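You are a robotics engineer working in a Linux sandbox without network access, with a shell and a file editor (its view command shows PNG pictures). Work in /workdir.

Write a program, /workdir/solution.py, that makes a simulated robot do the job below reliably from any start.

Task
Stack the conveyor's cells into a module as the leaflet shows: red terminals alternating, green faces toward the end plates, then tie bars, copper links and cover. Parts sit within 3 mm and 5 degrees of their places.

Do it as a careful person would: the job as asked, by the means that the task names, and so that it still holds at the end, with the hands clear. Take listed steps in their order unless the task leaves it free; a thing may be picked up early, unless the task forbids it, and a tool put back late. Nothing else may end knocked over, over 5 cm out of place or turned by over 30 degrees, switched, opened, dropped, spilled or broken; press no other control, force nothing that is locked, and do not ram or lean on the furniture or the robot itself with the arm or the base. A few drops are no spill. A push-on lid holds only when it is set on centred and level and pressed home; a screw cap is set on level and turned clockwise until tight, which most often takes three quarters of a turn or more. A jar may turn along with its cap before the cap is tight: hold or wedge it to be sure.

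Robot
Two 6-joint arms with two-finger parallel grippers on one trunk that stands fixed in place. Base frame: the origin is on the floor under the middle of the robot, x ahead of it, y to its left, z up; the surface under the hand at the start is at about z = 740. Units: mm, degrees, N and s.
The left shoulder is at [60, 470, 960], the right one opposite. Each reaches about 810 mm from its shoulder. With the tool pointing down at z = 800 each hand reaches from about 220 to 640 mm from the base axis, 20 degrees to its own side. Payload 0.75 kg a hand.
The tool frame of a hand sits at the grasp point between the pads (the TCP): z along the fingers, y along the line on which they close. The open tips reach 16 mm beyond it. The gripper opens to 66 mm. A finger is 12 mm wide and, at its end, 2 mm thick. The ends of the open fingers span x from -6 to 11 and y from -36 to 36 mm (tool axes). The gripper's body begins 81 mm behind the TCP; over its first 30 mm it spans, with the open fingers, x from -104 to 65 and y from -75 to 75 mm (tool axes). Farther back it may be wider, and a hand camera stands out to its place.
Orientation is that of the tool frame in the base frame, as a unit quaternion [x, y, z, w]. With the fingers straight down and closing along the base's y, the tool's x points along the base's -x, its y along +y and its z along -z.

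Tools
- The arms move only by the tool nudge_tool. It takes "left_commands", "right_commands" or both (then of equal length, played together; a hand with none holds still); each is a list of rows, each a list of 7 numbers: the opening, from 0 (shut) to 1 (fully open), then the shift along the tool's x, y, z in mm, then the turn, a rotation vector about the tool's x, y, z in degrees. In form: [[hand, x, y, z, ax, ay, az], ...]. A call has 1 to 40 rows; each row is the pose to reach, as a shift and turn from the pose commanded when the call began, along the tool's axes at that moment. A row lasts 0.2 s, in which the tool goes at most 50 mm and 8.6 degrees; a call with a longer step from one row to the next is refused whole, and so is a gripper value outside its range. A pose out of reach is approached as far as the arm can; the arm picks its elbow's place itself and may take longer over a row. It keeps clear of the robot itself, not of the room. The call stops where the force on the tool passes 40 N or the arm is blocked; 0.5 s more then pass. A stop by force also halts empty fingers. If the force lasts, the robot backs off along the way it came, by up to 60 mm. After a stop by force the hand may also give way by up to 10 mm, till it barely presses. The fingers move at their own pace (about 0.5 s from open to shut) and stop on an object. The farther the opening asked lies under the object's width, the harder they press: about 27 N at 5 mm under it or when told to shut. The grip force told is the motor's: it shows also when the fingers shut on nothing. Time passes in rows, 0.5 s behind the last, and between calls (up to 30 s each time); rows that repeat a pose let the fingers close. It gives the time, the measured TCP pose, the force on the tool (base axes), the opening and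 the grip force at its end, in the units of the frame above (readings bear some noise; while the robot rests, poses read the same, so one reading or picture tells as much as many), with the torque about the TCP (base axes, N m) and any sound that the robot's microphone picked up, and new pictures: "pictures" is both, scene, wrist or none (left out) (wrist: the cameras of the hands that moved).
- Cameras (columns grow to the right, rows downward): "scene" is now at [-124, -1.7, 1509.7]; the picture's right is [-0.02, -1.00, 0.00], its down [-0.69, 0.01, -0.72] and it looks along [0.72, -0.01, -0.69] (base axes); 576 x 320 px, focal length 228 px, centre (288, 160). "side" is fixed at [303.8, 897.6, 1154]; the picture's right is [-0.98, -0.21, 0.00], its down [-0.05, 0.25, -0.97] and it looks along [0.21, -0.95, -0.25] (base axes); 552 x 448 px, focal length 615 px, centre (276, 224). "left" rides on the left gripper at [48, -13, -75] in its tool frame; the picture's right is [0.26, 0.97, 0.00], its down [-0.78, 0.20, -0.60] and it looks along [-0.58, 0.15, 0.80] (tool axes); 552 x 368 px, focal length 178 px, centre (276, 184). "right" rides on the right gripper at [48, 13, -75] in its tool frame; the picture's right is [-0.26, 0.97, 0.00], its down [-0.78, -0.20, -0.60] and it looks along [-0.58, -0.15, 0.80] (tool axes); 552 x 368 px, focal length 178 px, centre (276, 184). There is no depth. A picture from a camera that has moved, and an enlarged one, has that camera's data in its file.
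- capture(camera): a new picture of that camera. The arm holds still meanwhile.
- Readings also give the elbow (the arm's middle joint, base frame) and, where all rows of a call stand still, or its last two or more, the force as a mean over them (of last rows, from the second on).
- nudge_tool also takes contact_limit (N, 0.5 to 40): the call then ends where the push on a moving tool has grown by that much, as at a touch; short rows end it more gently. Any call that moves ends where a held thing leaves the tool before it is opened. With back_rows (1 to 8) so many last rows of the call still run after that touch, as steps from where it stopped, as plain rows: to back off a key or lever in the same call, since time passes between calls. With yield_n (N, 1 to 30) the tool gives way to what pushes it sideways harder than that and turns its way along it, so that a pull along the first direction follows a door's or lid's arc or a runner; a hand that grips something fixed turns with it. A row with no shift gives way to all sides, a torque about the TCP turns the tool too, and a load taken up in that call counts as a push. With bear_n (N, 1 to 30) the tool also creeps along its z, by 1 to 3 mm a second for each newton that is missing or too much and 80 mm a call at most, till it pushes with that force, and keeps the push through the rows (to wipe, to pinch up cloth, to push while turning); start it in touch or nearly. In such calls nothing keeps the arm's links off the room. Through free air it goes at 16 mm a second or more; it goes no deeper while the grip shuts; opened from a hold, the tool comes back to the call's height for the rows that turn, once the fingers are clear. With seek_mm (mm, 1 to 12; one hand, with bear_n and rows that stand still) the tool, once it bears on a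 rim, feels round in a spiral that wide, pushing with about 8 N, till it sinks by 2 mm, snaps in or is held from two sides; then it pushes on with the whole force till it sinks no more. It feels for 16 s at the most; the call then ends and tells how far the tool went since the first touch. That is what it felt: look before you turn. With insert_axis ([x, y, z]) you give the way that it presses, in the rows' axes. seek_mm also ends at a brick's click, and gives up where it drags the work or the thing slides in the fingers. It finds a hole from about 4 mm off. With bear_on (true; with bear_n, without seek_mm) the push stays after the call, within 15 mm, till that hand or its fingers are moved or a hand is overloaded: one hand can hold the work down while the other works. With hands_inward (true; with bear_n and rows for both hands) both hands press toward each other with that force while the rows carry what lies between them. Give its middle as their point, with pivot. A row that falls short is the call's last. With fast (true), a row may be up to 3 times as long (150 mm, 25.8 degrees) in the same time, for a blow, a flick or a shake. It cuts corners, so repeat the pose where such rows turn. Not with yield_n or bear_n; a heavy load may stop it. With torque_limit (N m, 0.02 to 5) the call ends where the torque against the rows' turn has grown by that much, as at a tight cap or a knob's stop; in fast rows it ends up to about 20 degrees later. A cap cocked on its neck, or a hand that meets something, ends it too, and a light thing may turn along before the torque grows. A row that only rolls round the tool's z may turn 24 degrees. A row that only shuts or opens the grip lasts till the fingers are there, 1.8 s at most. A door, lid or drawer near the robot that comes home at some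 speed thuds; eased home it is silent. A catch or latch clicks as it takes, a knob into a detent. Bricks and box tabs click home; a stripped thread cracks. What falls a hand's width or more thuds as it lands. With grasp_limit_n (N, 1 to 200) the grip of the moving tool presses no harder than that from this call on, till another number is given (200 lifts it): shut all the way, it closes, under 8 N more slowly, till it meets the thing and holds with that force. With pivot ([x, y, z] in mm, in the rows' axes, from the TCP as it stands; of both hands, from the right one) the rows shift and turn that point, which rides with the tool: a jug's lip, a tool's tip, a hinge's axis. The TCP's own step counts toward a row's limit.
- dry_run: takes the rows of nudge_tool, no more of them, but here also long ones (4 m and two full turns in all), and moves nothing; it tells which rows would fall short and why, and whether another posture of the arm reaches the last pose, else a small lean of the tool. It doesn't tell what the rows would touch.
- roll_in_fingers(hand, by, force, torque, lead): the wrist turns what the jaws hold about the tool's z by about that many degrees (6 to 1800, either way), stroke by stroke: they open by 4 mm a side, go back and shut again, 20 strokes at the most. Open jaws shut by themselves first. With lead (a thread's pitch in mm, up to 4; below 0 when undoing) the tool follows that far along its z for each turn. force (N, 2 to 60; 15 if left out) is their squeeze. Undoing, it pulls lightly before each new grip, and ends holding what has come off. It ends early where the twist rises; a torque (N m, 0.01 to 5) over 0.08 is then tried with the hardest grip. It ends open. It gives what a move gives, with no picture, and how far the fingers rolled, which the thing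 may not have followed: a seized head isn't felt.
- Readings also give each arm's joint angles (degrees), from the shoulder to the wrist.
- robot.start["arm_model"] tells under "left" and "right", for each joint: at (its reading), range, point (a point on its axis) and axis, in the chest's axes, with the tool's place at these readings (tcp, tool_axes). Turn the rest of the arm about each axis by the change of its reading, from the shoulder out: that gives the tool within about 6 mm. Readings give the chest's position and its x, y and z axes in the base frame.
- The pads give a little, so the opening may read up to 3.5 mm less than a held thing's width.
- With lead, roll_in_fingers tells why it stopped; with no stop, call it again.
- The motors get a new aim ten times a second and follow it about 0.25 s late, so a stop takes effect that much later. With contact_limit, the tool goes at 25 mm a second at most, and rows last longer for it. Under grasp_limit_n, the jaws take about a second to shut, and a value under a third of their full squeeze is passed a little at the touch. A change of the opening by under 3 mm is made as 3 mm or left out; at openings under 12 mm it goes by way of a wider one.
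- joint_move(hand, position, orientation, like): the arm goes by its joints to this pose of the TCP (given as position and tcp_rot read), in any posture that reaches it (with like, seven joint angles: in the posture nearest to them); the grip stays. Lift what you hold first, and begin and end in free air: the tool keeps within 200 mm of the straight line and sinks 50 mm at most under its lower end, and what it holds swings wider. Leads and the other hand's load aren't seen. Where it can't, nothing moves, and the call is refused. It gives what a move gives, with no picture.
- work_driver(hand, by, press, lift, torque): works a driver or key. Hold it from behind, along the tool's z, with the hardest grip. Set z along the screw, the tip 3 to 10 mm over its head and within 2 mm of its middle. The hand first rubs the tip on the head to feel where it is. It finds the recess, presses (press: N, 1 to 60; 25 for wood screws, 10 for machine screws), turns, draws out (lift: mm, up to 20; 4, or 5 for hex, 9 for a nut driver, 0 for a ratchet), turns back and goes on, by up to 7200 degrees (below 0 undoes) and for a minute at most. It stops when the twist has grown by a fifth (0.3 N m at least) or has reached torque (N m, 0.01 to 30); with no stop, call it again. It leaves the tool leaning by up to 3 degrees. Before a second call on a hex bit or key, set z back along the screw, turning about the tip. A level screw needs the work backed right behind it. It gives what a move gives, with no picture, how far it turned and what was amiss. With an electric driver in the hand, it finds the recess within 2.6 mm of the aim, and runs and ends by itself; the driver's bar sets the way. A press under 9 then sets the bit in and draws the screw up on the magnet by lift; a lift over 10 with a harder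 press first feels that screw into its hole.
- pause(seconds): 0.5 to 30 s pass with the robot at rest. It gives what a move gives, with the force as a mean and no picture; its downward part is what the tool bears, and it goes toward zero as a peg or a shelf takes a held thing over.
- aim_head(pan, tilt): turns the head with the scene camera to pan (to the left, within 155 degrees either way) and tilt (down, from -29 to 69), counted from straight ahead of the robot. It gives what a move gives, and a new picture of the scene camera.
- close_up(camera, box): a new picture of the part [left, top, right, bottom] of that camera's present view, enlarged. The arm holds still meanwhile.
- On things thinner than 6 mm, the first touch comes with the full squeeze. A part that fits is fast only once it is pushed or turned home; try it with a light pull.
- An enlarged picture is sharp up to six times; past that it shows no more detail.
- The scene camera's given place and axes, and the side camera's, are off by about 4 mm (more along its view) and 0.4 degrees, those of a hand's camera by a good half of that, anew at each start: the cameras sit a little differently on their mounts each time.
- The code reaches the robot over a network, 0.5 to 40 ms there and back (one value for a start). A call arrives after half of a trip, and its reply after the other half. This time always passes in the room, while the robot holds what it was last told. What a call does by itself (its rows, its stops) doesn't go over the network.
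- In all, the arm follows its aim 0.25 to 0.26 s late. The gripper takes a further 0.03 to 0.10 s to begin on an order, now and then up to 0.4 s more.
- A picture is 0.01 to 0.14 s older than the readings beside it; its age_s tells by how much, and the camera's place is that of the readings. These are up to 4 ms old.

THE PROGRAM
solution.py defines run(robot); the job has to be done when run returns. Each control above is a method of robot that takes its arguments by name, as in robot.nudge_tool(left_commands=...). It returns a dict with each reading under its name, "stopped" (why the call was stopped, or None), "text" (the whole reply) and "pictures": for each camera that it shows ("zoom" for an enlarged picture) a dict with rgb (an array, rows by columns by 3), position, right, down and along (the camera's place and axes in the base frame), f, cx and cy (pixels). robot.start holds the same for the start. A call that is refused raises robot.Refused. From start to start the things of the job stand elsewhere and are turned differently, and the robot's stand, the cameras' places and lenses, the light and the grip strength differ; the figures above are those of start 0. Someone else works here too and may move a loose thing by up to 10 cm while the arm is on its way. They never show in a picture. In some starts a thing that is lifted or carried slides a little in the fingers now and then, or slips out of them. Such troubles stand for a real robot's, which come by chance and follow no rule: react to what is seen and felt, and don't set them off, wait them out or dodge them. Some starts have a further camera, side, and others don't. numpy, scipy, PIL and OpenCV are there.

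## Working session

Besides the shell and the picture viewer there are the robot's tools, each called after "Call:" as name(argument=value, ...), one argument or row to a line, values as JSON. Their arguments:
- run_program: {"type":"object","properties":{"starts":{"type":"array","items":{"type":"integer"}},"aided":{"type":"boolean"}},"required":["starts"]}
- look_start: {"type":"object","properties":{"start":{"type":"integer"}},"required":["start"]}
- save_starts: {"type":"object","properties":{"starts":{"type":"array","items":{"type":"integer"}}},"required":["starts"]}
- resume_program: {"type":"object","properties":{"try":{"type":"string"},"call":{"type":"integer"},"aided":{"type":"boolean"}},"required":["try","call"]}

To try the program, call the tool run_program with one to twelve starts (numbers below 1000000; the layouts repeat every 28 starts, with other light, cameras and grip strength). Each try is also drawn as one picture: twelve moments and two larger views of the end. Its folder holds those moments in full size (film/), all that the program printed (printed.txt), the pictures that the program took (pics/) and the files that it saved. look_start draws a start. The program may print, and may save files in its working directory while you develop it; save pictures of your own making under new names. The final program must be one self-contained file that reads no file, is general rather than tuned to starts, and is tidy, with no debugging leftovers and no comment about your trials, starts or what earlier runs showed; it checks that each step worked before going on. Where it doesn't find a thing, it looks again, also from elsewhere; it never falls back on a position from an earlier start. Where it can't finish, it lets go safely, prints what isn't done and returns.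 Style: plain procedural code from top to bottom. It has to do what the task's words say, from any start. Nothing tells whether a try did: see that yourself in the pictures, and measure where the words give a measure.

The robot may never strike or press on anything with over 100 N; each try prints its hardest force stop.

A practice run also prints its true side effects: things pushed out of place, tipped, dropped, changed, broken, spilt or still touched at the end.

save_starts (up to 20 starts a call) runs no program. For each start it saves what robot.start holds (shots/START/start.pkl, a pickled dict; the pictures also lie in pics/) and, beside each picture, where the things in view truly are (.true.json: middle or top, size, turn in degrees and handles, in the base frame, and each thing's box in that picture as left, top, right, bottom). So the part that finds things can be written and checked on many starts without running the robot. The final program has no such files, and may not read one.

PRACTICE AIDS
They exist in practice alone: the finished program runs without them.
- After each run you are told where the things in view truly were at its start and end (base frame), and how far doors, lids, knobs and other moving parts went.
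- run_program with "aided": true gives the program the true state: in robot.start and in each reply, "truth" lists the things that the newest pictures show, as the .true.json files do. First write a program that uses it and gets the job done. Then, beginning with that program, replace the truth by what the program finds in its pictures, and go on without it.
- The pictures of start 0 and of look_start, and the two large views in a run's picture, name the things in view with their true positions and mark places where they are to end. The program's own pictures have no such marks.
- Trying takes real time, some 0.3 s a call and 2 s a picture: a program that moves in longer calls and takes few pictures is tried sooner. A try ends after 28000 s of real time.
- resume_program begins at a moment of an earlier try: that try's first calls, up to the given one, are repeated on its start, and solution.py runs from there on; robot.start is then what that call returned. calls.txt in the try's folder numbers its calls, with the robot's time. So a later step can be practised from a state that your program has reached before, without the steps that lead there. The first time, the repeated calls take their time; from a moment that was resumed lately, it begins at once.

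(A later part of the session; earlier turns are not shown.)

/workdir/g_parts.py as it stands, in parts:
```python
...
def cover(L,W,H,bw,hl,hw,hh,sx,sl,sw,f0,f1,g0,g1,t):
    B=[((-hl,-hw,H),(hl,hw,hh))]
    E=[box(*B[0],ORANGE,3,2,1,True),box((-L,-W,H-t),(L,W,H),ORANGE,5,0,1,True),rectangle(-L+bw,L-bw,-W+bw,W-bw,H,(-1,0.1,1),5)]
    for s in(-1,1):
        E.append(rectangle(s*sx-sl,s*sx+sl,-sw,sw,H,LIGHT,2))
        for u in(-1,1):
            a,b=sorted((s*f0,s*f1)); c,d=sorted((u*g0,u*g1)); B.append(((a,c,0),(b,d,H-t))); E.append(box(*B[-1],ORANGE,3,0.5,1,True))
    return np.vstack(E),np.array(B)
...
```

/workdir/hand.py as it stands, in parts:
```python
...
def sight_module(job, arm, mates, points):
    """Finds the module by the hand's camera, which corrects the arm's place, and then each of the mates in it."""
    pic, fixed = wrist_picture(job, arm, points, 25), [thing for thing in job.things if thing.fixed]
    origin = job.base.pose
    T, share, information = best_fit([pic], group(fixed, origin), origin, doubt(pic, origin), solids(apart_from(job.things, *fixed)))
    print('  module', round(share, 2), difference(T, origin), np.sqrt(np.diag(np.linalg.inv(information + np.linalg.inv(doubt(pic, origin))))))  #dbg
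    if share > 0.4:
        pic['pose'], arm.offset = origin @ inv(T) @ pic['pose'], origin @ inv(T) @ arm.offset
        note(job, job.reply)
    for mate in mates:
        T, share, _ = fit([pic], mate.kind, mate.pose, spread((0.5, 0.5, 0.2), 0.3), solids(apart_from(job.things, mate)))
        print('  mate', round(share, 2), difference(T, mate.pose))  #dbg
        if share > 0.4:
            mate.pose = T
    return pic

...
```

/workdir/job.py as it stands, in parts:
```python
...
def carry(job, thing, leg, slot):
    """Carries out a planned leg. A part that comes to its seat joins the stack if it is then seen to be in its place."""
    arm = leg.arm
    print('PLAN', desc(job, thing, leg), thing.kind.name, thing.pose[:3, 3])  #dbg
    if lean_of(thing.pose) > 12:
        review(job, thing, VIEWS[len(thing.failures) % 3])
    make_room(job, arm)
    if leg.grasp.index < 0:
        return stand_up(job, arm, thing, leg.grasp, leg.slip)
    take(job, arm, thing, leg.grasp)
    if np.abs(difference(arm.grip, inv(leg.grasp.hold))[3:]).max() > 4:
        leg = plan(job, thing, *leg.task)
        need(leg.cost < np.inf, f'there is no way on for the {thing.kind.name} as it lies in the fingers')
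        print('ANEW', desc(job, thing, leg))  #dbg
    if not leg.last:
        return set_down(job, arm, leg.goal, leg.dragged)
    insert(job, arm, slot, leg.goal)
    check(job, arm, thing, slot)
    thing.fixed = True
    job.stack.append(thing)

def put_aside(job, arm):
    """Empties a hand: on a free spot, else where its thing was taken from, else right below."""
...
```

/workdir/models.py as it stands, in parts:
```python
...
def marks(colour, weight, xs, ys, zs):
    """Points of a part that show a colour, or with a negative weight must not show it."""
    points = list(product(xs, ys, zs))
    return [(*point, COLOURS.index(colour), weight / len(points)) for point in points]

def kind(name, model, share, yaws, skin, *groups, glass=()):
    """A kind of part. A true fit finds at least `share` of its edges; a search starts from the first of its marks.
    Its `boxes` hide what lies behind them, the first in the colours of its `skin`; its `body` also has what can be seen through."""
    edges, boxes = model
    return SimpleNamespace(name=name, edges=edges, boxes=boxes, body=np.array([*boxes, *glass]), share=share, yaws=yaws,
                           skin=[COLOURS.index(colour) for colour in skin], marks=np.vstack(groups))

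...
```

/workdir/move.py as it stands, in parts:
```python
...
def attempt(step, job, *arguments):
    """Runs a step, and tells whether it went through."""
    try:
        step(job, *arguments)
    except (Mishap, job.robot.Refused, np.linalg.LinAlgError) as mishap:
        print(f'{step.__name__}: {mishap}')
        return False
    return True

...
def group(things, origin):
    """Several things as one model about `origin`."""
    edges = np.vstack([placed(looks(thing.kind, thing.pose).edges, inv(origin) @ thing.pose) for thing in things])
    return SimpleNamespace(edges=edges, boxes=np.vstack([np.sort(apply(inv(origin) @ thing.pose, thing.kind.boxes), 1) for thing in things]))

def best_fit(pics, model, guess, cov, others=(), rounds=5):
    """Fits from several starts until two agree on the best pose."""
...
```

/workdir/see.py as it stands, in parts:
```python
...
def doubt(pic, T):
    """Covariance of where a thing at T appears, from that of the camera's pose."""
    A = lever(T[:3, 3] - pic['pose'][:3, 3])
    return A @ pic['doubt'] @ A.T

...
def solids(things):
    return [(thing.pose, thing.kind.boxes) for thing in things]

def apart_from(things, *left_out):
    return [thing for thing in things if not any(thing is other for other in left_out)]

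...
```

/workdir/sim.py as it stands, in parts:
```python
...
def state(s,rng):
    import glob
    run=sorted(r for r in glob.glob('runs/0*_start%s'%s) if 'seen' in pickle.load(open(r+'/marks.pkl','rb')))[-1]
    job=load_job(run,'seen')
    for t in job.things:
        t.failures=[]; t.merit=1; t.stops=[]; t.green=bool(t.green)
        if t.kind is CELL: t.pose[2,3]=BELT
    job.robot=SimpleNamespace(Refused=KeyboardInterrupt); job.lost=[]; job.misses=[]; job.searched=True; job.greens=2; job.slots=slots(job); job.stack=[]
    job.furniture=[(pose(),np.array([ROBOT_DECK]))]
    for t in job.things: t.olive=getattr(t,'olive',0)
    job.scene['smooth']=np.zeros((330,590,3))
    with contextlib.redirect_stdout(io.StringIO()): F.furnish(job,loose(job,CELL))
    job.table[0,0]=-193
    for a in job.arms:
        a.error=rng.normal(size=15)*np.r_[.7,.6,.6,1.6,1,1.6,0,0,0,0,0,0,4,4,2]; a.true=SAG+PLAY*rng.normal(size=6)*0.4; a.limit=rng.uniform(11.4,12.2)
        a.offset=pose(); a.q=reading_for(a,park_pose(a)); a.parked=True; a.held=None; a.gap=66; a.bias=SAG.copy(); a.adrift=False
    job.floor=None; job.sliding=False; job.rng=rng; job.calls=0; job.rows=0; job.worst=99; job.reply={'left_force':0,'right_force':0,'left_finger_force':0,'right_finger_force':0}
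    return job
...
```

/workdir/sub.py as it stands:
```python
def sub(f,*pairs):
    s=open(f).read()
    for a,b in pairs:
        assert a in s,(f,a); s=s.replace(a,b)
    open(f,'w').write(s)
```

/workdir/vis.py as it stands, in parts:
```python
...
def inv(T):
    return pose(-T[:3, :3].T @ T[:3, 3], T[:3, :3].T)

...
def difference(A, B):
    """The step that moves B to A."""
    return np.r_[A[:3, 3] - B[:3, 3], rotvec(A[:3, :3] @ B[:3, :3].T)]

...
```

```bash
cd /workdir && PYTHONPATH=. python3 - <<'E'
from sub import sub
def head(f, text):
    s=open(f).read().split('\n'); k=max(i for i,l in enumerate(s[:12]) if l.startswith(('from ','import ')))
    rest='\n'.join(s[k+1:]).lstrip('\n')
    open(f,'w').write('\n'.join(s[:k+1])+'\n'+('\n' if f=='vis.py' else '')+'# ---- '+text+' ----\n\n'+rest)
head('vis.py','Geometry, and fitting edge models to pictures')
head('models.py','The parts: their shapes and colours')
head('arm.py','The arms and hands: their joints and shapes')
head('see.py','Finding parts in pictures')
head('move.py','Moving the soft arms, and taking pictures')
head('plan.py','Planning grasps, routes and stops for a new grip')
head('hand.py','Taking, carrying and seating a part')
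head('find.py','Surveying the table, and searching for what is lost')
head('job.py','The job')
s=open('vis.py').read()
open('vis.py','w').write('''"""Stacks the conveyor's cells into a module: end plate, eight cells, end plate, tie bars, copper links and cover.

The scene camera finds the fixture and the parts, and the hands' cameras measure the arms' errors against them. Each part is then
measured before it is taken, in the fingers, over its seat and after it is left there. What slips or has been moved is searched for
and fetched anew. Poses are 4 x 4 matrices in the base frame; lengths are in mm and angles in degrees.
"""
'''+s)
sub('move.py',("except (Mishap, job.robot.Refused, np.linalg.LinAlgError) as mishap","except (Mishap, job.robot.Refused, ValueError) as mishap"))
sub('hand.py',("    T, share, information = best_fit([pic], group(fixed, origin), origin, doubt(pic, origin), solids(apart_from(job.things, *fixed)))\n    print('  module', round(share, 2), difference(T, origin), np.sqrt(np.diag(np.linalg.inv(information + np.linalg.inv(doubt(pic, origin))))))",
"    T, share, _ = best_fit([pic], group(fixed, origin), origin, doubt(pic, origin), solids(apart_from(job.things, *fixed)))\n    print('  module', round(share, 2), difference(T, origin))"),
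("""    T, share, information = best_fit([pic], group(fixed, origin), origin, doubt(pic, origin), solids(apart_from(job.things, *fixed)))
    pic['pose'], shares = origin @ inv(T) @ pic['pose'], []
    print('  base', round(share, 2), difference(T, origin), np.sqrt(np.diag(np.linalg.inv(information + np.linalg.inv(doubt(pic, T))))))""",
"""    T = best_fit([pic], group(fixed, origin), origin, doubt(pic, origin), solids(apart_from(job.things, *fixed)))[0]
    pic['pose'], shares = origin @ inv(T) @ pic['pose'], []
    print('  base', difference(T, origin))"""))
sub('job.py',("    job.stack.append(thing)\n","    job.stack.append(thing)\n    print(f'Part {len(job.stack)} of {len(job.slots)} is in its place: {thing.kind.name}.')\n"))
sub('sim.py',("glob.glob('runs/0*_start%s'%s) if 'seen'","glob.glob('runs/0*_start%s'%s) if glob.glob(r+'/marks.pkl') and 'seen'"))
E
./mk -final; awk 'length($0)>160 {print FNR": "$0}' solution.py; head -22 solution.py; grep -n -B2 -A2 "^# ----" solution.py | sed -n 1,30p
```

```text
299:     edges = [box(*boxes[0], ANY, 5, 0.3, 0.7, True), box(*boxes[1], ANY, 4, 1, 0.7, True), box(*boxes[2], ANY, 4, 1, 0.7, True), box(*boxes[3], ANY, 2.5, 2, 0.7)]
449:                                 above(warm, 0.08) * above(r / g.clip(0.1), 0.65), above((b - r) / top, 0.3) * above(-warm, 0.05), 1 - above(top, 0.84, 0.12)], 2)
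856: equip(PLATE, 4.7, 10, grasps(8, 20, 100, leans=60, rolls=YAWS[:5], yaws=YAWS[:9]), grasps(22, 11.5, 109, 90, 75, seats=False), hinges=[grasps(22, 11.5, 107, 90, 75)])
876:         room[k:k + 500] = (z - height[np.clip(x - CORNER[0] + 0.5, 0, GRID[0] - 1).astype(int), np.clip(y - CORNER[1] + 0.5, 0, GRID[1] - 1).astype(int)]).min(1)
889:         for points, margin, needed, price in (HAND_POINTS, 1, 5, np.inf), (HAND_POINTS, 2, 15, 1), (fingers, 0, -1.5, np.inf), (fingers, 0, 0.3, 4), (fingers, 1, 0.3, 1):
1011:                 if room > best[0] + 1 and best[0] < CLEARANCE - 2 and uphill(over, weight) < 1 and np.abs(np.diff(over, axis=0)).max() < 20 and strain(over).max() < 4:
1733:     bars = [slot(BAR, (x, 0, FLOOR + DECK), 90, [16], (0.4, 0.4, 1.2, 0.4, 1, 0.25), (0.6, 0.6, 1.5, 0.6, 1.5, 0.4), holders=(0, 9), half=PLATE_Y) for x in (26, -26)]
"""Stacks the conveyor's cells into a module: end plate, eight cells, end plate, tie bars, copper links and cover.

The scene camera finds the fixture and the parts, and the hands' cameras measure the arms' errors against them. Each part is then
measured before it is taken, in the fingers, over its seat and after it is left there. What slips or has been moved is searched for
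and fetched anew. Poses are 4 x 4 matrices in the base frame; lengths are in mm and angles in degrees.
"""
from functools import cache
from itertools import product
from types import SimpleNamespace

import cv2
import numpy as np
from scipy.optimize import least_squares
from scipy.spatial.transform import Rotation

# ---- Geometry, and fitting edge models to pictures ----

X, Y, Z = np.eye(3)

def turn(vector):
    """Rotation matrix of a rotation vector in degrees."""
    return Rotation.from_rotvec(np.asarray(vector, float), degrees=True).as_matrix()
14-from scipy.spatial.transform import Rotation
15-
16:# ---- Geometry, and fitting edge models to pictures ----
17-
18-X, Y, Z = np.eye(3)
--
252-    return np.diag(np.r_[np.broadcast_to(shift, 3), tilt, tilt, tilt if yaw is None else yaw] ** 2.0)
253-
254:# ---- The parts: their shapes and colours ----
255-
256-DARK, LIGHT, RED, BLUE = (-1, -1, -1), (1, 1, 1), (1, -0.7, -0.7), (-1, -0.1, 0.6)
--
373-    return LINK_ON_CELLS if kind is LINK and T[2, 3] > TABLE + 100 else kind
374-
375:# ---- The arms and hands: their joints and shapes ----
376-
377-SIDE = {'left': -1, 'right': 1}
--
429-ROBOT_DECK = ((0, -600, 0), (185, 600, 850))
430-
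431:# ---- Finding parts in pictures ----
432-
433-def colour_maps(pic):
--
555-    return (colour_at(pics, points, marks[:, 3].astype(int)) @ marks[:, 4]) * (facing > 0.15)
556-
557:# ---- Moving the soft arms, and taking pictures ----
558-
559-PLAY = np.array([0.17, 0.8, 0.5, 0.2, 0.27, 0.2])
--
```

```bash
cd /workdir && ls && cat mk && awk 'length>160 {print FILENAME": "FNR": "length}' vis.py models.py arm.py see.py move.py plan.py hand.py find.py job.py && wc -l solution.py
```

```text
a.py
a1.py
a10.py
a11.py
a12.py
a12b.py
a13.py
a14.py
a15.py
a16.py
a17.py
a18.py
a19.py
a2.py
a20.py
a21.py
a22.py
a23.py
a24.py
a25.py
a26.py
a27.py
a28.py
a29.py
a3.py
a30.py
a31.py
a32.py
a33.py
a34.py
a35.py
a36.py
a37.py
a38.py
a39.py
a4.py
a40.py
a41.py
a42.py
a43.py
a44.py
a45.py
a46.py
a47.py
a48.py
a49.py
a49.sh
a5.py
a50.py
a51.py
a52.py
a53.py
a54.py
a55.py
a56.py
a57.py
a58.py
a59.py
a6.py
a60.py
a7.py
a8.py
a9.py
arm.py
ba0.py
ba1.py
bak10
bak10a
bak11
bak12
bak13
bak14
bak5
bak7
bak8
bak9
build.py
cal1.py
cal2.py
dev.py
dry.py
e1.py
e2.py
exp_a.py
exp_b.py
exp_c.py
exp_d.py
exp_e.py
exp_f.py
exp_g.py
exp_h.py
exp_i.py
exp_j.py
fake.py
find.py
g2.py
g_base.py
g_cell.py
g_parts.py
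hand.py
harness.py
job.py
kin.py
lint.py
mk
models.py
mont.py
move.py
offline.py
pics
plan.py
plot.py
runs
see.py
shots
sim.py
sim_plan.py
simall.sh
sm.sh
solution.py
start0
sub.py
t1.py
t2.py
tmp
top.py
util.py
vis.py
#!/bin/sh
python3 build.py "$@" vis.py models.py arm.py see.py move.py plan.py hand.py find.py job.py
models.py: 47: 162
see.py: 20: 161
move.py: 180: 174
move.py: 210: 186
move.py: 238: 186
plan.py: 41: 166
plan.py: 61: 161
plan.py: 74: 170
plan.py: 196: 167
plan.py: 373: 197
hand.py: 56: 195
find.py: 142: 197
job.py: 20: 166
job.py: 235: 484
1929 solution.py
```

```bash
cd /workdir && awk 'length>160 {print FILENAME": "FNR": "$0}' solution.py; sed -n 1,520p solution.py
```

```text
solution.py: 299:     edges = [box(*boxes[0], ANY, 5, 0.3, 0.7, True), box(*boxes[1], ANY, 4, 1, 0.7, True), box(*boxes[2], ANY, 4, 1, 0.7, True), box(*boxes[3], ANY, 2.5, 2, 0.7)]
solution.py: 449:                                 above(warm, 0.08) * above(r / g.clip(0.1), 0.65), above((b - r) / top, 0.3) * above(-warm, 0.05), 1 - above(top, 0.84, 0.12)], 2)
solution.py: 856: equip(PLATE, 4.7, 10, grasps(8, 20, 100, leans=60, rolls=YAWS[:5], yaws=YAWS[:9]), grasps(22, 11.5, 109, 90, 75, seats=False), hinges=[grasps(22, 11.5, 107, 90, 75)])
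solution.py: 876:         room[k:k + 500] = (z - height[np.clip(x - CORNER[0] + 0.5, 0, GRID[0] - 1).astype(int), np.clip(y - CORNER[1] + 0.5, 0, GRID[1] - 1).astype(int)]).min(1)
solution.py: 889:         for points, margin, needed, price in (HAND_POINTS, 1, 5, np.inf), (HAND_POINTS, 2, 15, 1), (fingers, 0, -1.5, np.inf), (fingers, 0, 0.3, 4), (fingers, 1, 0.3, 1):
solution.py: 1011:                 if room > best[0] + 1 and best[0] < CLEARANCE - 2 and uphill(over, weight) < 1 and np.abs(np.diff(over, axis=0)).max() < 20 and strain(over).max() < 4:
solution.py: 1733:     bars = [slot(BAR, (x, 0, FLOOR + DECK), 90, [16], (0.4, 0.4, 1.2, 0.4, 1, 0.25), (0.6, 0.6, 1.5, 0.6, 1.5, 0.4), holders=(0, 9), half=PLATE_Y) for x in (26, -26)]
"""Stacks the conveyor's cells into a module: end plate, eight cells, end plate, tie bars, copper links and cover.

The scene camera finds the fixture and the parts, and the hands' cameras measure the arms' errors against them. Each part is then
measured before it is taken, in the fingers, over its seat and after it is left there. What slips or has been moved is searched for
and fetched anew. Poses are 4 x 4 matrices in the base frame; lengths are in mm and angles in degrees.
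"""
from functools import cache
from itertools import product
from types import SimpleNamespace

import cv2
import numpy as np
from scipy.optimize import least_squares
from scipy.spatial.transform import Rotation

# ---- Geometry, and fitting edge models to pictures ----

X, Y, Z = np.eye(3)

def turn(vector):
    """Rotation matrix of a rotation vector in degrees."""
    return Rotation.from_rotvec(np.asarray(vector, float), degrees=True).as_matrix()

def rotvec(matrix):
    return Rotation.from_matrix(matrix).as_rotvec(degrees=True)

def pose(position=(0, 0, 0), rotation=np.eye(3)):
    T = np.zeros(np.broadcast_shapes(np.shape(position)[:-1], np.shape(rotation)[:-2]) + (4, 4))
    T[..., :3, :3], T[..., :3, 3], T[..., 3, 3] = rotation, position, 1
    return T

def lifted(T, rise):
    return pose(np.multiply.outer(rise, Z)) @ T

def inv(T):
    return pose(-T[:3, :3].T @ T[:3, 3], T[:3, :3].T)

def apply(T, points):
    return np.asarray(points, float) @ T[:3, :3].T + T[:3, 3]

def moved(T, step):
    """T shifted by step[:3] and turned about its own origin by step[3:], both in base axes."""
    return pose(T[:3, 3] + step[:3], turn(step[3:]) @ T[:3, :3])

def difference(A, B):
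    """The step that moves B to A."""
    return np.r_[A[:3, 3] - B[:3, 3], rotvec(A[:3, :3] @ B[:3, :3].T)]

def lever(arm):
    """Maps a step about one point to the same step about the point that lies `arm` from it."""
    A = np.eye(6)
    A[:3, 3:] = np.cross(np.eye(3), arm).T * np.pi / 180
    return A

def unit(v):
    v = np.asarray(v, float)
    return v / np.maximum(np.linalg.norm(v, axis=-1, keepdims=True), 1e-9)

def project(pic, points):
    local = apply(inv(pic['pose']), points)
    return pic['centre'] + pic['f'] * local[..., :2] / np.maximum(local[..., 2:], 1e-3)

def rays(pic, pixels):
    flat = (np.asarray(pixels, float) - pic['centre']) / pic['f']
    return np.concatenate([flat, np.ones(flat.shape[:-1] + (1,))], -1) @ pic['pose'][:3, :3].T

def on_level(pic, pixels, z):
    d, eye = rays(pic, pixels), pic['pose'][:3, 3]
    return eye + d * ((z - eye[2]) / d[..., 2:])

def as_picture(p):
    axes = np.stack([p['right'], p['down'], p['along']], 1)
    u, _, v = np.linalg.svd(axes)
    return {'rgb': p['rgb'], 'f': p['f'], 'centre': np.array([p['cx'], p['cy']]) - 0.5, 'pose': pose(p['position'], u @ v),
            'smooth': cv2.GaussianBlur(p['rgb'].astype(np.float32), (0, 0), 0.8)}

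# Edge samples are rows of: point, tangent, outward direction, the normals of the two faces, colour step, weight.
ANY = (0, 0, 0)

def line(a, b, out, normal1, normal2, colour, spacing, weight=1.0, margin=1.0):
    a, b = np.array(a, float), np.array(b, float)
    length = np.linalg.norm(b - a)
    count = max(int(round((length - 2 * margin) / spacing)), 1)
    at = margin + (np.arange(count) + 0.5) / count * (length - 2 * margin)
    rest = np.r_[unit(b - a), unit(out), normal1, normal2, unit(colour), weight]
    return np.c_[a + at[:, None] * unit(b - a), np.tile(rest, (count, 1))]

def box(lo, hi, colour, spacing, bevel=0.0, weight=1.0, foot=False):
    """The edges of a box; those round its foot only if asked for."""
    ends, rows = np.array([lo, hi], float), []
    for k in range(3):
        i, j = (k + 1) % 3, (k + 2) % 3
        for si in (0, 1):
            for sj in (0, 1):
                n1, n2 = np.eye(3)[i] * (2 * si - 1), np.eye(3)[j] * (2 * sj - 1)
                if foot or min(n1[2], n2[2]) >= 0:
                    a = np.zeros(3)
                    a[i], a[j], a[k] = ends[si, i], ends[sj, j], ends[0, k]
                    a -= 0.3 * bevel * (n1 + n2)
                    rows.append(line(a, a + np.eye(3)[k] * (ends[1, k] - ends[0, k]), n1 + n2, n1, n2, colour, spacing, weight, 1 + bevel))
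    return np.vstack(rows)

def patch(corners, normal, colour, spacing, weight=1.0):
    """The outline of a flat convex patch of colour."""
    corners, rows = np.array(corners, float), []
    for a, b in zip(corners, np.roll(corners, -1, 0)):
        out = np.cross(b - a, normal)
        rows.append(line(a, b, out * np.sign(out @ (a - corners.mean(0))), normal, normal, colour, spacing, weight))
    return np.vstack(rows)

def rectangle(x0, x1, y0, y1, z, colour, spacing, weight=1.0):
    return patch([(x0, y0, z), (x1, y0, z), (x1, y1, z), (x0, y1, z)], Z, colour, spacing, weight)

def ring(centre, radius, colour, count=16, weight=1.0, normal=Z, across=X):
    a = np.arange(count)[:, None] * 2 * np.pi / count
    out = np.cos(a) * across + np.sin(a) * np.cross(normal, across)
    return np.c_[centre + radius * out, np.cross(normal, out), out, np.tile(np.r_[normal, normal, unit(colour), weight], (count, 1))]

def hole(centre, radius, depth, colour, count=16, weight=1.0):
    """The outline of what is seen through an upright hole: parts of its upper and lower rims."""
    rows = []
    for z, up in ((0, Z), (-depth, -Z)):
        rim = ring(np.array(centre, float) + z * Z, radius, colour, count, weight)
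        rim[:, 6:9] *= -1
        rim[:, 9:12], rim[:, 12:15] = up, rim[:, 6:9]
        rows.append(rim)
    return np.vstack(rows)

def rod(base, radius, height, colour, spacing, axis=Z, across=X, weight=1.0, sides=12):
    """The flanks of a round rod."""
    rows, step = [], 2 * np.pi / sides
    radial = lambda a: np.cos(a) * across + np.sin(a) * np.cross(axis, across)
    for a in np.arange(sides) * step:
        start = np.array(base, float) + radius * radial(a)
        rows.append(line(start, start + height * axis, radial(a), radial(a - step / 2), radial(a + step / 2), colour, spacing, weight))
    return np.vstack(rows)

def placed(edges, T):
    out = edges.copy()
    out[:, :15] = (edges[:, :15].reshape(-1, 3) @ T[:3, :3].T).reshape(-1, 15)
    out[:, :3] += T[:3, 3]
    return out

def hidden(eye, points, solids):
    """Which points lie behind one of the solids, each a pose with an array of boxes."""
    blocked = np.zeros(len(points), bool)
    for T, boxes in solids:
        start = apply(inv(T), eye)
        way = apply(inv(T), points) - start
        way[np.abs(way) < 1e-9] = 1e-9
        t = (np.asarray(boxes, float)[None] - start) / way[:, None, None]
        enter, leave = t.min(2).max(2), t.max(2).min(2)
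        blocked |= ((enter < leave) & (enter < 1) & (leave > 0)).any(1)
    return blocked

def visible_edges(pic, edges, T, solids):
    """Picks the edge samples in view; gives their rows, pixels, outward normals and sensitivity to a step of T."""
    e, eye = placed(edges, T), pic['pose'][:3, 3]
    view = unit(eye - e[:, :3])
    face1, face2 = (view * e[:, 9:12]).sum(1), (view * e[:, 12:15]).sum(1)
    flat = (e[:, 9:12] * e[:, 12:15]).sum(1) > 0.999
    keep = np.where(flat, face1 > 0.2, (face1 * face2 < 0) & (np.maximum(face1, face2) > 0.08)) & (np.abs((view * e[:, 3:6]).sum(1)) < 0.96)
    uv, size = project(pic, e[:, :3]), np.array(pic['rgb'].shape[1::-1])
    keep &= (uv > 3).all(1) & (uv < size - 4).all(1) & (-view @ pic['pose'][:3, 2] > 0.1)
    index = np.flatnonzero(keep)
    if 'mask' in pic:
        index = index[~pic['mask'][uv[index, 1].astype(int), uv[index, 0].astype(int)]]
    index = index[~hidden(eye, e[index, :3] + 0.9 * e[index, 6:9] + 0.6 * view[index], solids)]
    e, uv = e[index], uv[index]
    along = unit(project(pic, e[:, :3] + 0.1 * e[:, 3:6]) - uv)
    normal = along[:, ::-1] * [1, -1]
    normal *= np.sign((normal * (project(pic, e[:, :3] + 0.1 * e[:, 6:9]) - uv)).sum(1))[:, None]
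    local = apply(inv(pic['pose']), e[:, :3])
    slope = np.c_[normal, -(normal * local[:, :2]).sum(1) / local[:, 2]] * (pic['f'] / local[:, 2:]) @ pic['pose'][:3, :3].T
    return index, uv, normal, np.c_[slope, np.cross(e[:, :3] - T[:3, 3], slope) * np.pi / 180]

def edge_strength(pic, uv, normal, colour, reach):
    """How well the colour step of each sample shows at each pixel of its normal, from 0 to 1."""
    offsets = np.arange(-reach - 1, reach + 2)[None, :, None]
    def profile(side):
        at = (uv[:, None] + offsets * normal[:, None] + side * (normal[:, ::-1] * [1, -1])[:, None]).astype(np.float32)
        return cv2.remap(pic['smooth'], at[..., 0], at[..., 1], cv2.INTER_LINEAR, borderMode=cv2.BORDER_REPLICATE)
    left, right = profile(-1), profile(1)
    both = left + right
    step, cross = (both[:, :-2] - both[:, 2:]) / 4, (left - right)[:, 1:-1] / 2
    signed = colour.any(1)[:, None]
    value = np.where(signed, np.einsum('nsc,nc->ns', step, colour), np.linalg.norm(step, axis=2))
    value = np.maximum(value - 0.4 * np.where(signed, np.abs(np.einsum('nsc,nc->ns', cross, colour)), np.linalg.norm(cross, axis=2)), 0)
    return value / (value + 6)

def find_edges(pics, edges, T, solids, reach):
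    found = []
    for pic in pics:
        index, uv, normal, J = visible_edges(pic, edges, T, solids)
        if len(index):
            found.append((J, edges[index, 18], edge_strength(pic, uv, normal, edges[index, 15:18], reach)))
    return [np.concatenate(column) for column in zip(*found)] if found else None

def peaks(strength):
    """Strength at the local maxima, 0 elsewhere, and their places to a fraction of a pixel."""
    a, b, c = strength[:, :-2], strength[:, 1:-1], strength[:, 2:]
    top = (b > a) & (b >= c) & (b > 0.2)
    place = np.arange(b.shape[1]) - b.shape[1] // 2 + np.where(top, 0.5 * (a - c) / np.minimum(a - 2 * b + c, -1e-6), 0)
    return np.where(top, b, 0), place

def settle(J, weight, height, place, step, pull, precision, widths):
    """Robust least squares of a step against the nearest strong edges. Gives step, score and information."""
    rows = np.arange(len(J))
    for width in widths:
        miss = place - (J @ step)[:, None]
        merit = height ** 2 * np.exp(-0.5 * (miss / width) ** 2)
        best = merit.argmax(1)
        w = weight * merit[rows, best] / max(width, 1.0) ** 2
        information = (J.T * w) @ J
        step = np.linalg.solve(information + precision, (J.T * w) @ place[rows, best] + precision @ pull)
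    near = np.exp(-0.5 * (miss[rows, best] / 1.5) ** 2)
    return step, (weight * height[rows, best] * near).sum(), information, (weight * near * (height[rows, best] > 0)).sum() / (weight.sum() + 5)

def fit(pics, model, guess, spread, others=()):
    """Fits a model's pose to the edges in the pictures, near a guess with the covariance `spread`.
    Gives the pose, the share of its edges that were found (less where few are in view), and the information that the pictures held."""
    edges, boxes = model.edges, model.boxes
    precision, T = np.linalg.inv(spread), guess
    root = np.linalg.cholesky(spread)
    draws = np.random.default_rng(0).normal(size=(1500, 6)) @ root.T
    for scale in (1.0, 0.3, 0, 0):
        solids = [(T, boxes), *others]
        found = find_edges(pics, edges, T, solids, 6)
        if found is None:
            return guess, 0.0, np.zeros((6, 6))
        J, weight, strength = found
        pull, starts, blur = difference(guess, T), [np.zeros(6)], 1.5
        sway = scale * np.median(np.linalg.norm(J @ root, axis=1))
        if sway > 1.2:
            reach = int(min(3.5 * sway + 6, 120))
            J, weight, strength = find_edges(pics, edges, T, solids, reach)
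            blur = max(1.5, sway / 4)
            some = np.arange(0, len(J), len(J) // 400 + 1)
            wide = cv2.dilate(strength[some], np.ones((1, 2 * int(blur / 2) + 1)))
            wide = cv2.GaussianBlur(wide, (0, 1), blur)
            at = np.clip(np.rint(J[some] @ (scale * draws.T)).astype(int) + reach, 0, 2 * reach)
            score = weight[some] @ np.take_along_axis(wide, at, 1)
            starts += list(scale * draws[np.argsort(-score)[:6]])
        height, place = peaks(strength)
        widths = np.r_[np.geomspace(1.5 * blur, 1.2, 6), 1.0, 1.0]
        results = [settle(J, weight, height, place, s, pull, precision, widths) for s in starts]
        step, _, information, share = max(results, key=lambda r: r[1] - 0.5 * (r[0] - pull) @ precision @ (r[0] - pull))
        T = moved(T, step)
    return T, share, information

def spread(shift, tilt, yaw=None):
    return np.diag(np.r_[np.broadcast_to(shift, 3), tilt, tilt, tilt if yaw is None else yaw] ** 2.0)

# ---- The parts: their shapes and colours ----

DARK, LIGHT, RED, BLUE = (-1, -1, -1), (1, 1, 1), (1, -0.7, -0.7), (-1, -0.1, 0.6)
TEAL, GREEN, COPPER, GOLDEN, ORANGE = (-1, 0.65, 0.3), (-1, 0.3, -0.7), (1, 0, -1), (0.3, 1, -1), (1, -0.1, -1)
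COLOURS = ['red', 'copper', 'teal', 'dark', 'grey', 'olive', 'blue', 'dim']
TABLE, BELT, FLOOR, RAILS, POSTS, DECK, PITCH, PLATE_Y = 740.0, 790.0, 24.0, 13.2, 39.4, 92.5, 26.87, 117.2

def span(sign, a, b):
    return min(sign * a, sign * b), max(sign * a, sign * b)

def base_model():
    """The fixture; its origin lies on the table under the middle of the module."""
    boxes = [((-100.8, -148.6, 0), (100.8, 179.2, 15.6)), ((-74.3, -144.6, 15.6), (74.3, 174.6, FLOOR))]
    edges = [box(*boxes[0], ANY, 8, 1, 0.3, True), box(*boxes[1], TEAL, 5, foot=True)]
    for s in (-1, 1):
        x0, x1 = span(s, 74, 83.4)
        for y0, y1 in ((-PLATE_Y + 13.3, PLATE_Y - 13.3), (PLATE_Y + 13.3, 173)):
            boxes.append(((x0, y0, 15.6), (x1, y1, 37.2)))
            edges.append(box(*boxes[-1], GREEN, 5, 1))
        x0, x1 = span(s, 75.4, 97)
        for y in (-PLATE_Y, PLATE_Y):
            boxes.append(((x0, y - 13.3, 15.6), (x1, y + 13.3, 63.4)))
            edges += [box(*boxes[-1], DARK, 2.5, 1.5), rectangle(*span(s, 75.4, 87.5), y - 4.1, y + 4.1, 63.4, DARK, 2.5)]
    for k in range(8):
        corners = [(-83.5, (k - 3.5) * PITCH + y, z) for y, z in ((-8.6, 19.8), (8.6, 19.8), (8.6, 36.5), (-8.6, 36.5))]
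        edges.append(patch(corners, -X, (0.3, -1, -0.1) if k % 2 else (1, -0.6, -0.2), 3, 0.6 if k % 2 else 1))
    return np.vstack(edges), np.array(boxes)

def cell_model():
    """Origin under the middle, x toward the red terminal; a green face is on the side of +y."""
    boxes = [((-73.8, -13.25, 0), (73.8, 13.25, 91.2))]
    edges = [box(*boxes[0], BLUE, 5, 0.3, 0.7, foot=True),
             rectangle(14.35, 32.1, -8.65, 8.65, 91.2, (1, 1, 0.3), 2.5), rectangle(-11.65, 11.65, -7, 7, 91.2, (-1, 0, 0.5), 2.5)]
    for s in (-1, 1):
        x0, x1 = span(s, 39.6, 72.25)
        boxes += [((x0, -12.15, 91.2), (x1, 12.15, 93.5)), ((56 * s - 9.15, -8.8, 93.5), (56 * s + 9.15, 8.8, 95.35)),
                  ((56 * s - 2.9, -2.9, 95.35), (56 * s + 2.9, 2.9, 103.5))]
        edges += [box(*boxes[-3], RED if s > 0 else DARK, 2.5, 0.5, foot=True),
                  box(*boxes[-2], (-0.2, 1, 1) if s > 0 else LIGHT, 2.5, 0.3, foot=True),
                  line((-39, 12.05 * s, 91.2), (39, 12.05 * s, 91.2), s * Y, Z, Z, (1, 0.4, 0.3), 2.5)]
    return np.vstack(edges), np.array(boxes)

def plate_model():
    """Origin under the middle, x along it."""
    boxes = [((-74, -9, 0), (74, 9, DECK)), ((74, -3, 0), (85.7, 3, 60)), ((-85.7, -3, 0), (-74, 3, 60)), ((-11, -4, DECK), (11, 4, 124.6))]
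    edges = [box(*boxes[0], ANY, 5, 0.3, 0.7, True), box(*boxes[1], ANY, 4, 1, 0.7, True), box(*boxes[2], ANY, 4, 1, 0.7, True), box(*boxes[3], ANY, 2.5, 2, 0.7)]
    for s in (-1, 1):
        boxes.append(((26 * s - 2.6, -2.6, DECK), (26 * s + 2.6, 2.6, 108.5)))
        edges += [rod((26 * s, 0, DECK), 3, 14, ANY, 3, weight=0.5), ring(np.array((0, 4 * s, 112.5)), 3.2, DARK, 12, normal=s * Y),
                  rectangle(36.75 * s, 53.45 * s, -6.3, 6.3, DECK, DARK, 2), rectangle(55.7 * s, 70.4 * s, -6.3, 6.3, DECK, DARK, 2),
                  line((-74, 9 * s, DECK), (74, 9 * s, DECK), s * Y, Z, Z, ANY, 5, 0.7)]
    return np.vstack(edges), np.array(boxes)

def bar_model():
    boxes = [((-128, -7.8, 0), (128, 7.8, 10))]
    edges = [box(*boxes[0], DARK, 3, foot=True)] + [ring(np.array((s * 117.2, 0, 10)), 4, ANY, weight=0.5) for s in (-1, 1)]
    return np.vstack(edges), np.array(boxes)

def link_model(colour):
    sheet = box((-24.5, -10, 0), (24.5, 10, 1.6), colour, 1.5, 0.3, foot=True)
    edges = [sheet[np.abs(sheet[:, 0]) > 5]]
    for s in (-1, 1):
        arch = ring(np.array((0, 10 * s, 5.4)), 5, colour, 24, normal=s * Y)
        arch = arch[arch[:, 2] > 5.5]
        arch[:, 12:15], arch[:, 6:9] = arch[:, 6:9], unit(arch[:, 6:9] + s * Y)
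        edges += [hole((13.45 * s, 0, 1.6), 4.5, 1.6, colour, 24), arch]
    return np.vstack(edges), np.array([((-4.8, -10, 0), (4.8, 10, 8)), ((-3, -10, 0), (3, 10, 10))])

def cover_model():
    boxes = [((-40.4, -9.2, 21.1), (40.4, 9.2, 39.5))]
    edges = [box(*boxes[0], ORANGE, 3, 2, foot=True), box((-133.9, -76.2, 20), (133.9, 76.2, 21.1), ORANGE, 5, foot=True),
             rectangle(-130.3, 130.3, -72.6, 72.6, 21.1, (-1, 0.1, 1), 5)]
    for s in (-1, 1):
        for u in (-1, 1):
            (x0, x1), (y0, y1) = span(s, 110.9, 124.5), span(u, 40.4, 76.3)
            boxes.append(((x0, y0, 0), (x1, y1, 18.5)))
            edges.append(box(*boxes[-1], ORANGE, 3, 0.5, 0.7, True))
    return np.vstack(edges), np.array(boxes)

def marks(colour, weight, xs, ys, zs):
    """Points of a part that show a colour, or with a negative weight must not show it."""
    points = list(product(xs, ys, zs))
    return [(*point, COLOURS.index(colour), weight / len(points)) for point in points]

def kind(name, model, share, yaws, skin, *groups, glass=()):
    """A kind of part. A true fit finds at least `share` of its edges; a search starts from the first of its marks.
    Its `boxes` hide what lies behind them, the first in the colours of its `skin`; its `body` also has what can be seen through."""
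    edges, boxes = model
    return SimpleNamespace(name=name, edges=edges, boxes=boxes, body=np.array([*boxes, *glass]), share=share, yaws=yaws,
                           skin=[COLOURS.index(colour) for colour in skin], marks=np.vstack(groups))

BASE = kind('base', base_model(), 0.55, np.arange(-30, 31, 3), ['teal'],
            marks('teal', 1, (0, -50, 66), (15, -136, -60, 90, 166), [FLOOR]),
            marks('teal', -1, (0, -50, 66), (-154, 186), [FLOOR]), marks('teal', -1, (-88, 100), (-60, 15, 90), [FLOOR]))
CELL = kind('cell', cell_model(), 0.45, np.arange(0, 360, 5), ['blue', 'olive', 'red'],
            marks('red', 0.5, (69, 43), (0, -9, 9), [93.5]), marks('dark', 0.5, (-69, -43), (0, -9, 9), [93.5]),
            marks('dark', -1, (-30, -15, 0), (-6, 6), [91.2]), marks('red', -1, (30, 0, -30), [0], [91.2]))
PLATE = kind('end plate', plate_model(), 0.65, np.arange(0, 360, 4), ['dim'],
             marks('dark', 0.5, (63, 45, -45, -63), [0], [92]), marks('grey', 0.5, (-64, -32, 0, 32, 64), [0], (15, 45, 75)),
             marks('dark', -1, (-15, 15), [0], (80, 92)), marks('grey', -0.3, (-84, 84), [0], (80, 100)))
BAR = kind('tie bar', bar_model(), 0.78, np.arange(0, 180, 2.5), ['dark'],
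           marks('dark', 1, (0, -122, -90, -60, -30, 30, 60, 90, 122), [0], [7]),
           marks('dark', -1, (-100, -50, 0, 50, 100), (-17, 17), [5]), marks('dark', -1, (-138, 138), [0], [5]))
LINK = kind('copper link', link_model(COPPER), 0.6, np.arange(0, 180, 10), ['copper'],
            marks('copper', 0.2, (0, -6, 6), (0, -6, 6), [3]), marks('copper', 0.8, (-21, -11, 11, 21), (-7, 7), [1.6]),
            marks('copper', -1, (-19, 19), (-16, 16), [1.6]), marks('copper', -1, (-31, 31), (-5, 5), [1.6]))
COVER = kind('cover', cover_model(), 0.6, np.arange(0, 180, 4), ['copper'],
             marks('copper', 0.6, (0, -34, -17, 17, 34), [0], [33.5]), marks('copper', 0.4, (-118, 118), (-58, 58), [9.5]),
             marks('copper', -1, (-56, 56), [0], [27.5]), marks('copper', -1, (-25, 25), (-35, 35), [21.5]),
             glass=[((-133.9, -76.2, 18.5), (133.9, 76.2, 21.1))])
LINK_ON_CELLS = SimpleNamespace(edges=link_model(GOLDEN)[0], boxes=LINK.boxes)
STRIPES = [patch([(-69.1, 13.25, z), (69.1, 13.25, z), (69.1, 13.25, z + 9.9), (-69.1, 13.25, z + 9.9)], Y, DARK, 4) for z in (3.2, 78.1)]
GREEN_FACE_UP = SimpleNamespace(edges=np.vstack([CELL.edges, *STRIPES]), boxes=CELL.boxes)

def looks(kind, T, green=False):
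    """The model of a kind at a pose: a toppled cell may show its green face,
    and over the cells' red and black a link shows other colour steps than over the table."""
    if green and T[2, 1] > 0.4:
        return GREEN_FACE_UP
    return LINK_ON_CELLS if kind is LINK and T[2, 3] > TABLE + 100 else kind

# ---- The arms and hands: their joints and shapes ----

SIDE = {'left': -1, 'right': 1}
LINKS = np.array([(0, 0, 0), (60, 0, 300), (0, 0, 300), (0, 0, 0), (0, 0, 0), (0, 0, 200)], float)
DOWN = turn(180 * Y)

def shoulder(hand):
    return np.array([60, -470 * SIDE[hand], 960.0])

def chain(hand, q):
    """Tool poses at the joint angles q."""
    T = pose(shoulder(hand))
    for axis, angle, link in zip((SIDE[hand] * Z, Y, Y, SIDE[hand] * Z, Y, SIDE[hand] * Z), np.transpose(q), LINKS):
        T = T @ pose(rotation=turn(np.multiply.outer(angle, axis))) @ pose(link)
    return T

def joints(hand, T):
    """Joint angles for tool poses, with the elbow up."""
    x, y, z = (T[..., :3, 3] - 200 * T[..., :3, 2] - shoulder(hand)).T
    upper, slant = np.hypot(60, 300), np.arctan2(60, 300)
    bend = np.arccos(np.clip((x * x + y * y + z * z - upper ** 2 - 300 ** 2) / (600 * upper), -1, 1))
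    swing = np.arctan2(y, x)
    lift = np.arctan2(np.hypot(x, y), z) - np.arctan2(300 * np.sin(bend), upper + 300 * np.cos(bend))
    N = turn(np.multiply.outer(-np.degrees(lift + bend), Y)) @ turn(np.multiply.outer(-np.degrees(swing), Z)) @ T[..., :3, :3]
    wrist = np.arctan2(N[..., 1, 2], N[..., 0, 2]), np.arccos(np.clip(N[..., 2, 2], -1, 1)), np.arctan2(N[..., 2, 1], -N[..., 2, 0])
    return np.degrees([swing, lift - slant, bend + slant, *wrist]).T * [SIDE[hand], 1, 1, SIDE[hand], 1, SIDE[hand]]

def finger(side, gap):
    """Corners of a finger's cross-sections in the tool frame, from the tip up."""
    return np.array([[(u * width, side * (gap / 2 + y), 16 - up) for u in (-1, 1) for y in (inner, outer)]
                     for up, width, inner, outer in ((0, 6.4, 0, 2.4), (30, 17, 2, 16.5), (52, 25, 4, 24.5), (68, 30, 5, 27), (78, 21, 6, 27))])

@cache
def finger_points(gap):
    """Points on both fingers, densest at the tips."""
    points = []
    for side in (-1, 1):
        corners = finger(side, gap).reshape(5, 12)
        for up in (0, 3, 6, 10, 14, 19, 24, 30, 37, 44, 52, 60, 68, 78):
            a, b, c, d = np.reshape([np.interp(up, (0, 30, 52, 68, 78), column) for column in corners.T], (4, 3))
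            points += [np.linspace(a, c, 4 + up // 15), np.linspace(b, d, 4 + up // 15), [(a + b) / 2, (c + d) / 2]]
    return np.vstack(points)

def shell(boxes, spacing):
    """Points on the faces of boxes."""
    points = []
    for lo, hi in np.array(boxes, float):
        grid = np.array(list(product(*(np.linspace(a, b, int((b - a) / spacing) + 2) for a, b in zip(lo, hi)))))
        points.append(grid[((grid == lo) | (grid == hi)).any(1)])
    return np.vstack(points)

HAND_BOXES = np.array([((-22, -75, -100), (22, 75, -72)), ((22, -30, -95), (65, 30, -70)), ((-120, -24, -135), (-45, 24, -89)),
                       ((-45, -35, -170), (35, 35, -100)), ((-45, -45, -245), (45, 45, -170))], float)
HAND_POINTS = shell(HAND_BOXES, 20)
ROBOT_DECK = ((0, -600, 0), (185, 600, 850))

# ---- Finding parts in pictures ----

def colour_maps(pic):
    """How well each pixel shows each of COLOURS, with the table taken as white."""
    if 'maps' not in pic:
        some = pic['smooth'][::4, ::4].reshape(-1, 3)
        some = some[(np.ptp(some, axis=1) < 0.3 * some.max(1)) & (some.max(1) > 60)]
        white = np.median(some[some.sum(1) >= np.median(some.sum(1))], 0) if len(some) > 50 else np.full(3, 180.0)
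        r, g, b = np.moveaxis(pic['smooth'] / white, 2, 0)
        top = np.maximum.reduce([r, g, b]) + 0.05

        def above(value, level, soft=0.1):
            return np.clip((value - level) / soft + 0.5, 0, 1)
        warm, pale = (g - b) / top, 1 - above((top - 0.05 - np.minimum.reduce([r, g, b])) / top, 0.3)
        pic['maps'] = np.stack([above((r - g) / top, 0.3) * (1 - above(warm, 0.12)),
                                above((r - b) / top, 0.24) * above(warm, 0.06, 0.06) * above((r - g) / top, 0.08),
                                above((g - r) / top, 0.3) * above(b / g.clip(0.1), 0.75) * above(warm, -0.03),
                                1 - above(top, 0.36, 0.12), above(top, 0.33) * (1 - above(top, 0.72, 0.2)) * pale,
                                above(warm, 0.08) * above(r / g.clip(0.1), 0.65), above((b - r) / top, 0.3) * above(-warm, 0.05), 1 - above(top, 0.84, 0.12)], 2)
        if 'mask' in pic:
            pic['maps'][pic['mask']] = 0
    return pic['maps']

def colour_at(pics, points, colour, outside=0):
    """The strength of a colour at points in space, by the picture that shows it best."""
    best = outside
    for pic in pics:
        maps, uv = colour_maps(pic), np.rint(project(pic, points)).astype(int)
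        inside = ((uv >= 0) & (uv < maps.shape[1::-1])).all(-1)
        best = np.maximum(best, np.where(inside, maps[uv[..., 1] * inside, uv[..., 0] * inside, colour], outside))
    return best

def doubt(pic, T):
    """Covariance of where a thing at T appears, from that of the camera's pose."""
    A = lever(T[:3, 3] - pic['pose'][:3, 3])
    return A @ pic['doubt'] @ A.T

def candidates(pics, kind, level, area, count, others):
    """Upright poses on a level, within an area (lowest and highest corner), at which the kind's marks show best."""
    anchor, seeds = kind.marks[0, :3], []
    for pic in pics:
        rows, columns = np.nonzero(colour_maps(pic)[..., int(kind.marks[0, 3])] > 0.5)
        pixels = np.c_[columns, rows]
        seeds.append(on_level(pic, pixels[rays(pic, pixels)[:, 2] < -0.2], level + anchor[2]))
    seeds = np.vstack(seeds)
    seeds = seeds[((seeds[:, :2] > area[0]) & (seeds[:, :2] < area[1])).all(1)]
    seeds = seeds[np.unique(np.rint(seeds[:, :2] / 4) @ [1, 1000], return_index=True)[1]]
    seeds = seeds[~hidden(pics[0]['pose'][:3, 3], seeds, [(T, boxes + [[-2], [2]]) for T, boxes in others])]
    found = []
    for yaw in kind.yaws:
        R = turn(yaw * Z)
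        score = colour_at(pics, seeds[:, None] + (kind.marks[:, :3] - anchor) @ R.T, kind.marks[:, 3].astype(int)) @ kind.marks[:, 4]
        found.append(np.c_[score, seeds - R @ anchor, np.full(len(seeds), yaw)][score > 0.35])
    found, best = np.vstack(found), []
    while len(found) and len(best) < count:
        top = found[found[:, 0].argmax()]
        best.append((top[0], pose(top[1:4], turn(top[4] * Z))))
        found = found[(np.linalg.norm(found[:, 1:3] - top[1:3], axis=1) > 14) | (np.abs(np.sin(np.radians(found[:, 4] - top[4]))) > 0.4)]
    return best

def part(kind, T, merit=0):
    return SimpleNamespace(kind=kind, pose=T, merit=merit, fixed=False, olive=0, green=False, stops=[], failures=[])

def upright(T, level):
    return pose(np.r_[T[:2, 3], level], turn(np.degrees(np.arctan2(T[1, 0], T[0, 0])) * Z))

def lean_of(T):
    return np.degrees(np.arccos(min(T[2, 2], 1)))

def tipped(kind, T, angle):
    """A pose tipped by an angle over one of the long edges of the foot."""
    edge = np.multiply.outer(np.copysign(kind.boxes[0, 1, 1], -angle), Y)
    return T @ pose(edge, turn(np.multiply.outer(angle, X))) @ pose(-edge)

def solids(things):
    return [(thing.pose, thing.kind.boxes) for thing in things]

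def apart_from(things, *left_out):
    return [thing for thing in things if not any(thing is other for other in left_out)]

def same(kind, A, B):
    """Whether two poses of a kind overlap too much to be two things."""
    return (np.abs(apply(inv(A), B[:3, 3])[:2]) < np.maximum(kind.edges[:, :2].max(0) * [1.2, 1.5], 14)).all()

def detect(pics, kind, level, area, count, known=()):
    """Up to `count` new things of a kind that the pictures show, the surest first."""
    results, others = [], solids(known)
    for score, guess in candidates(pics, kind, level, area, 2 * count + 4, others):
        if any(thing.kind is kind and same(kind, thing.pose, guess) for thing in known):
            continue
```

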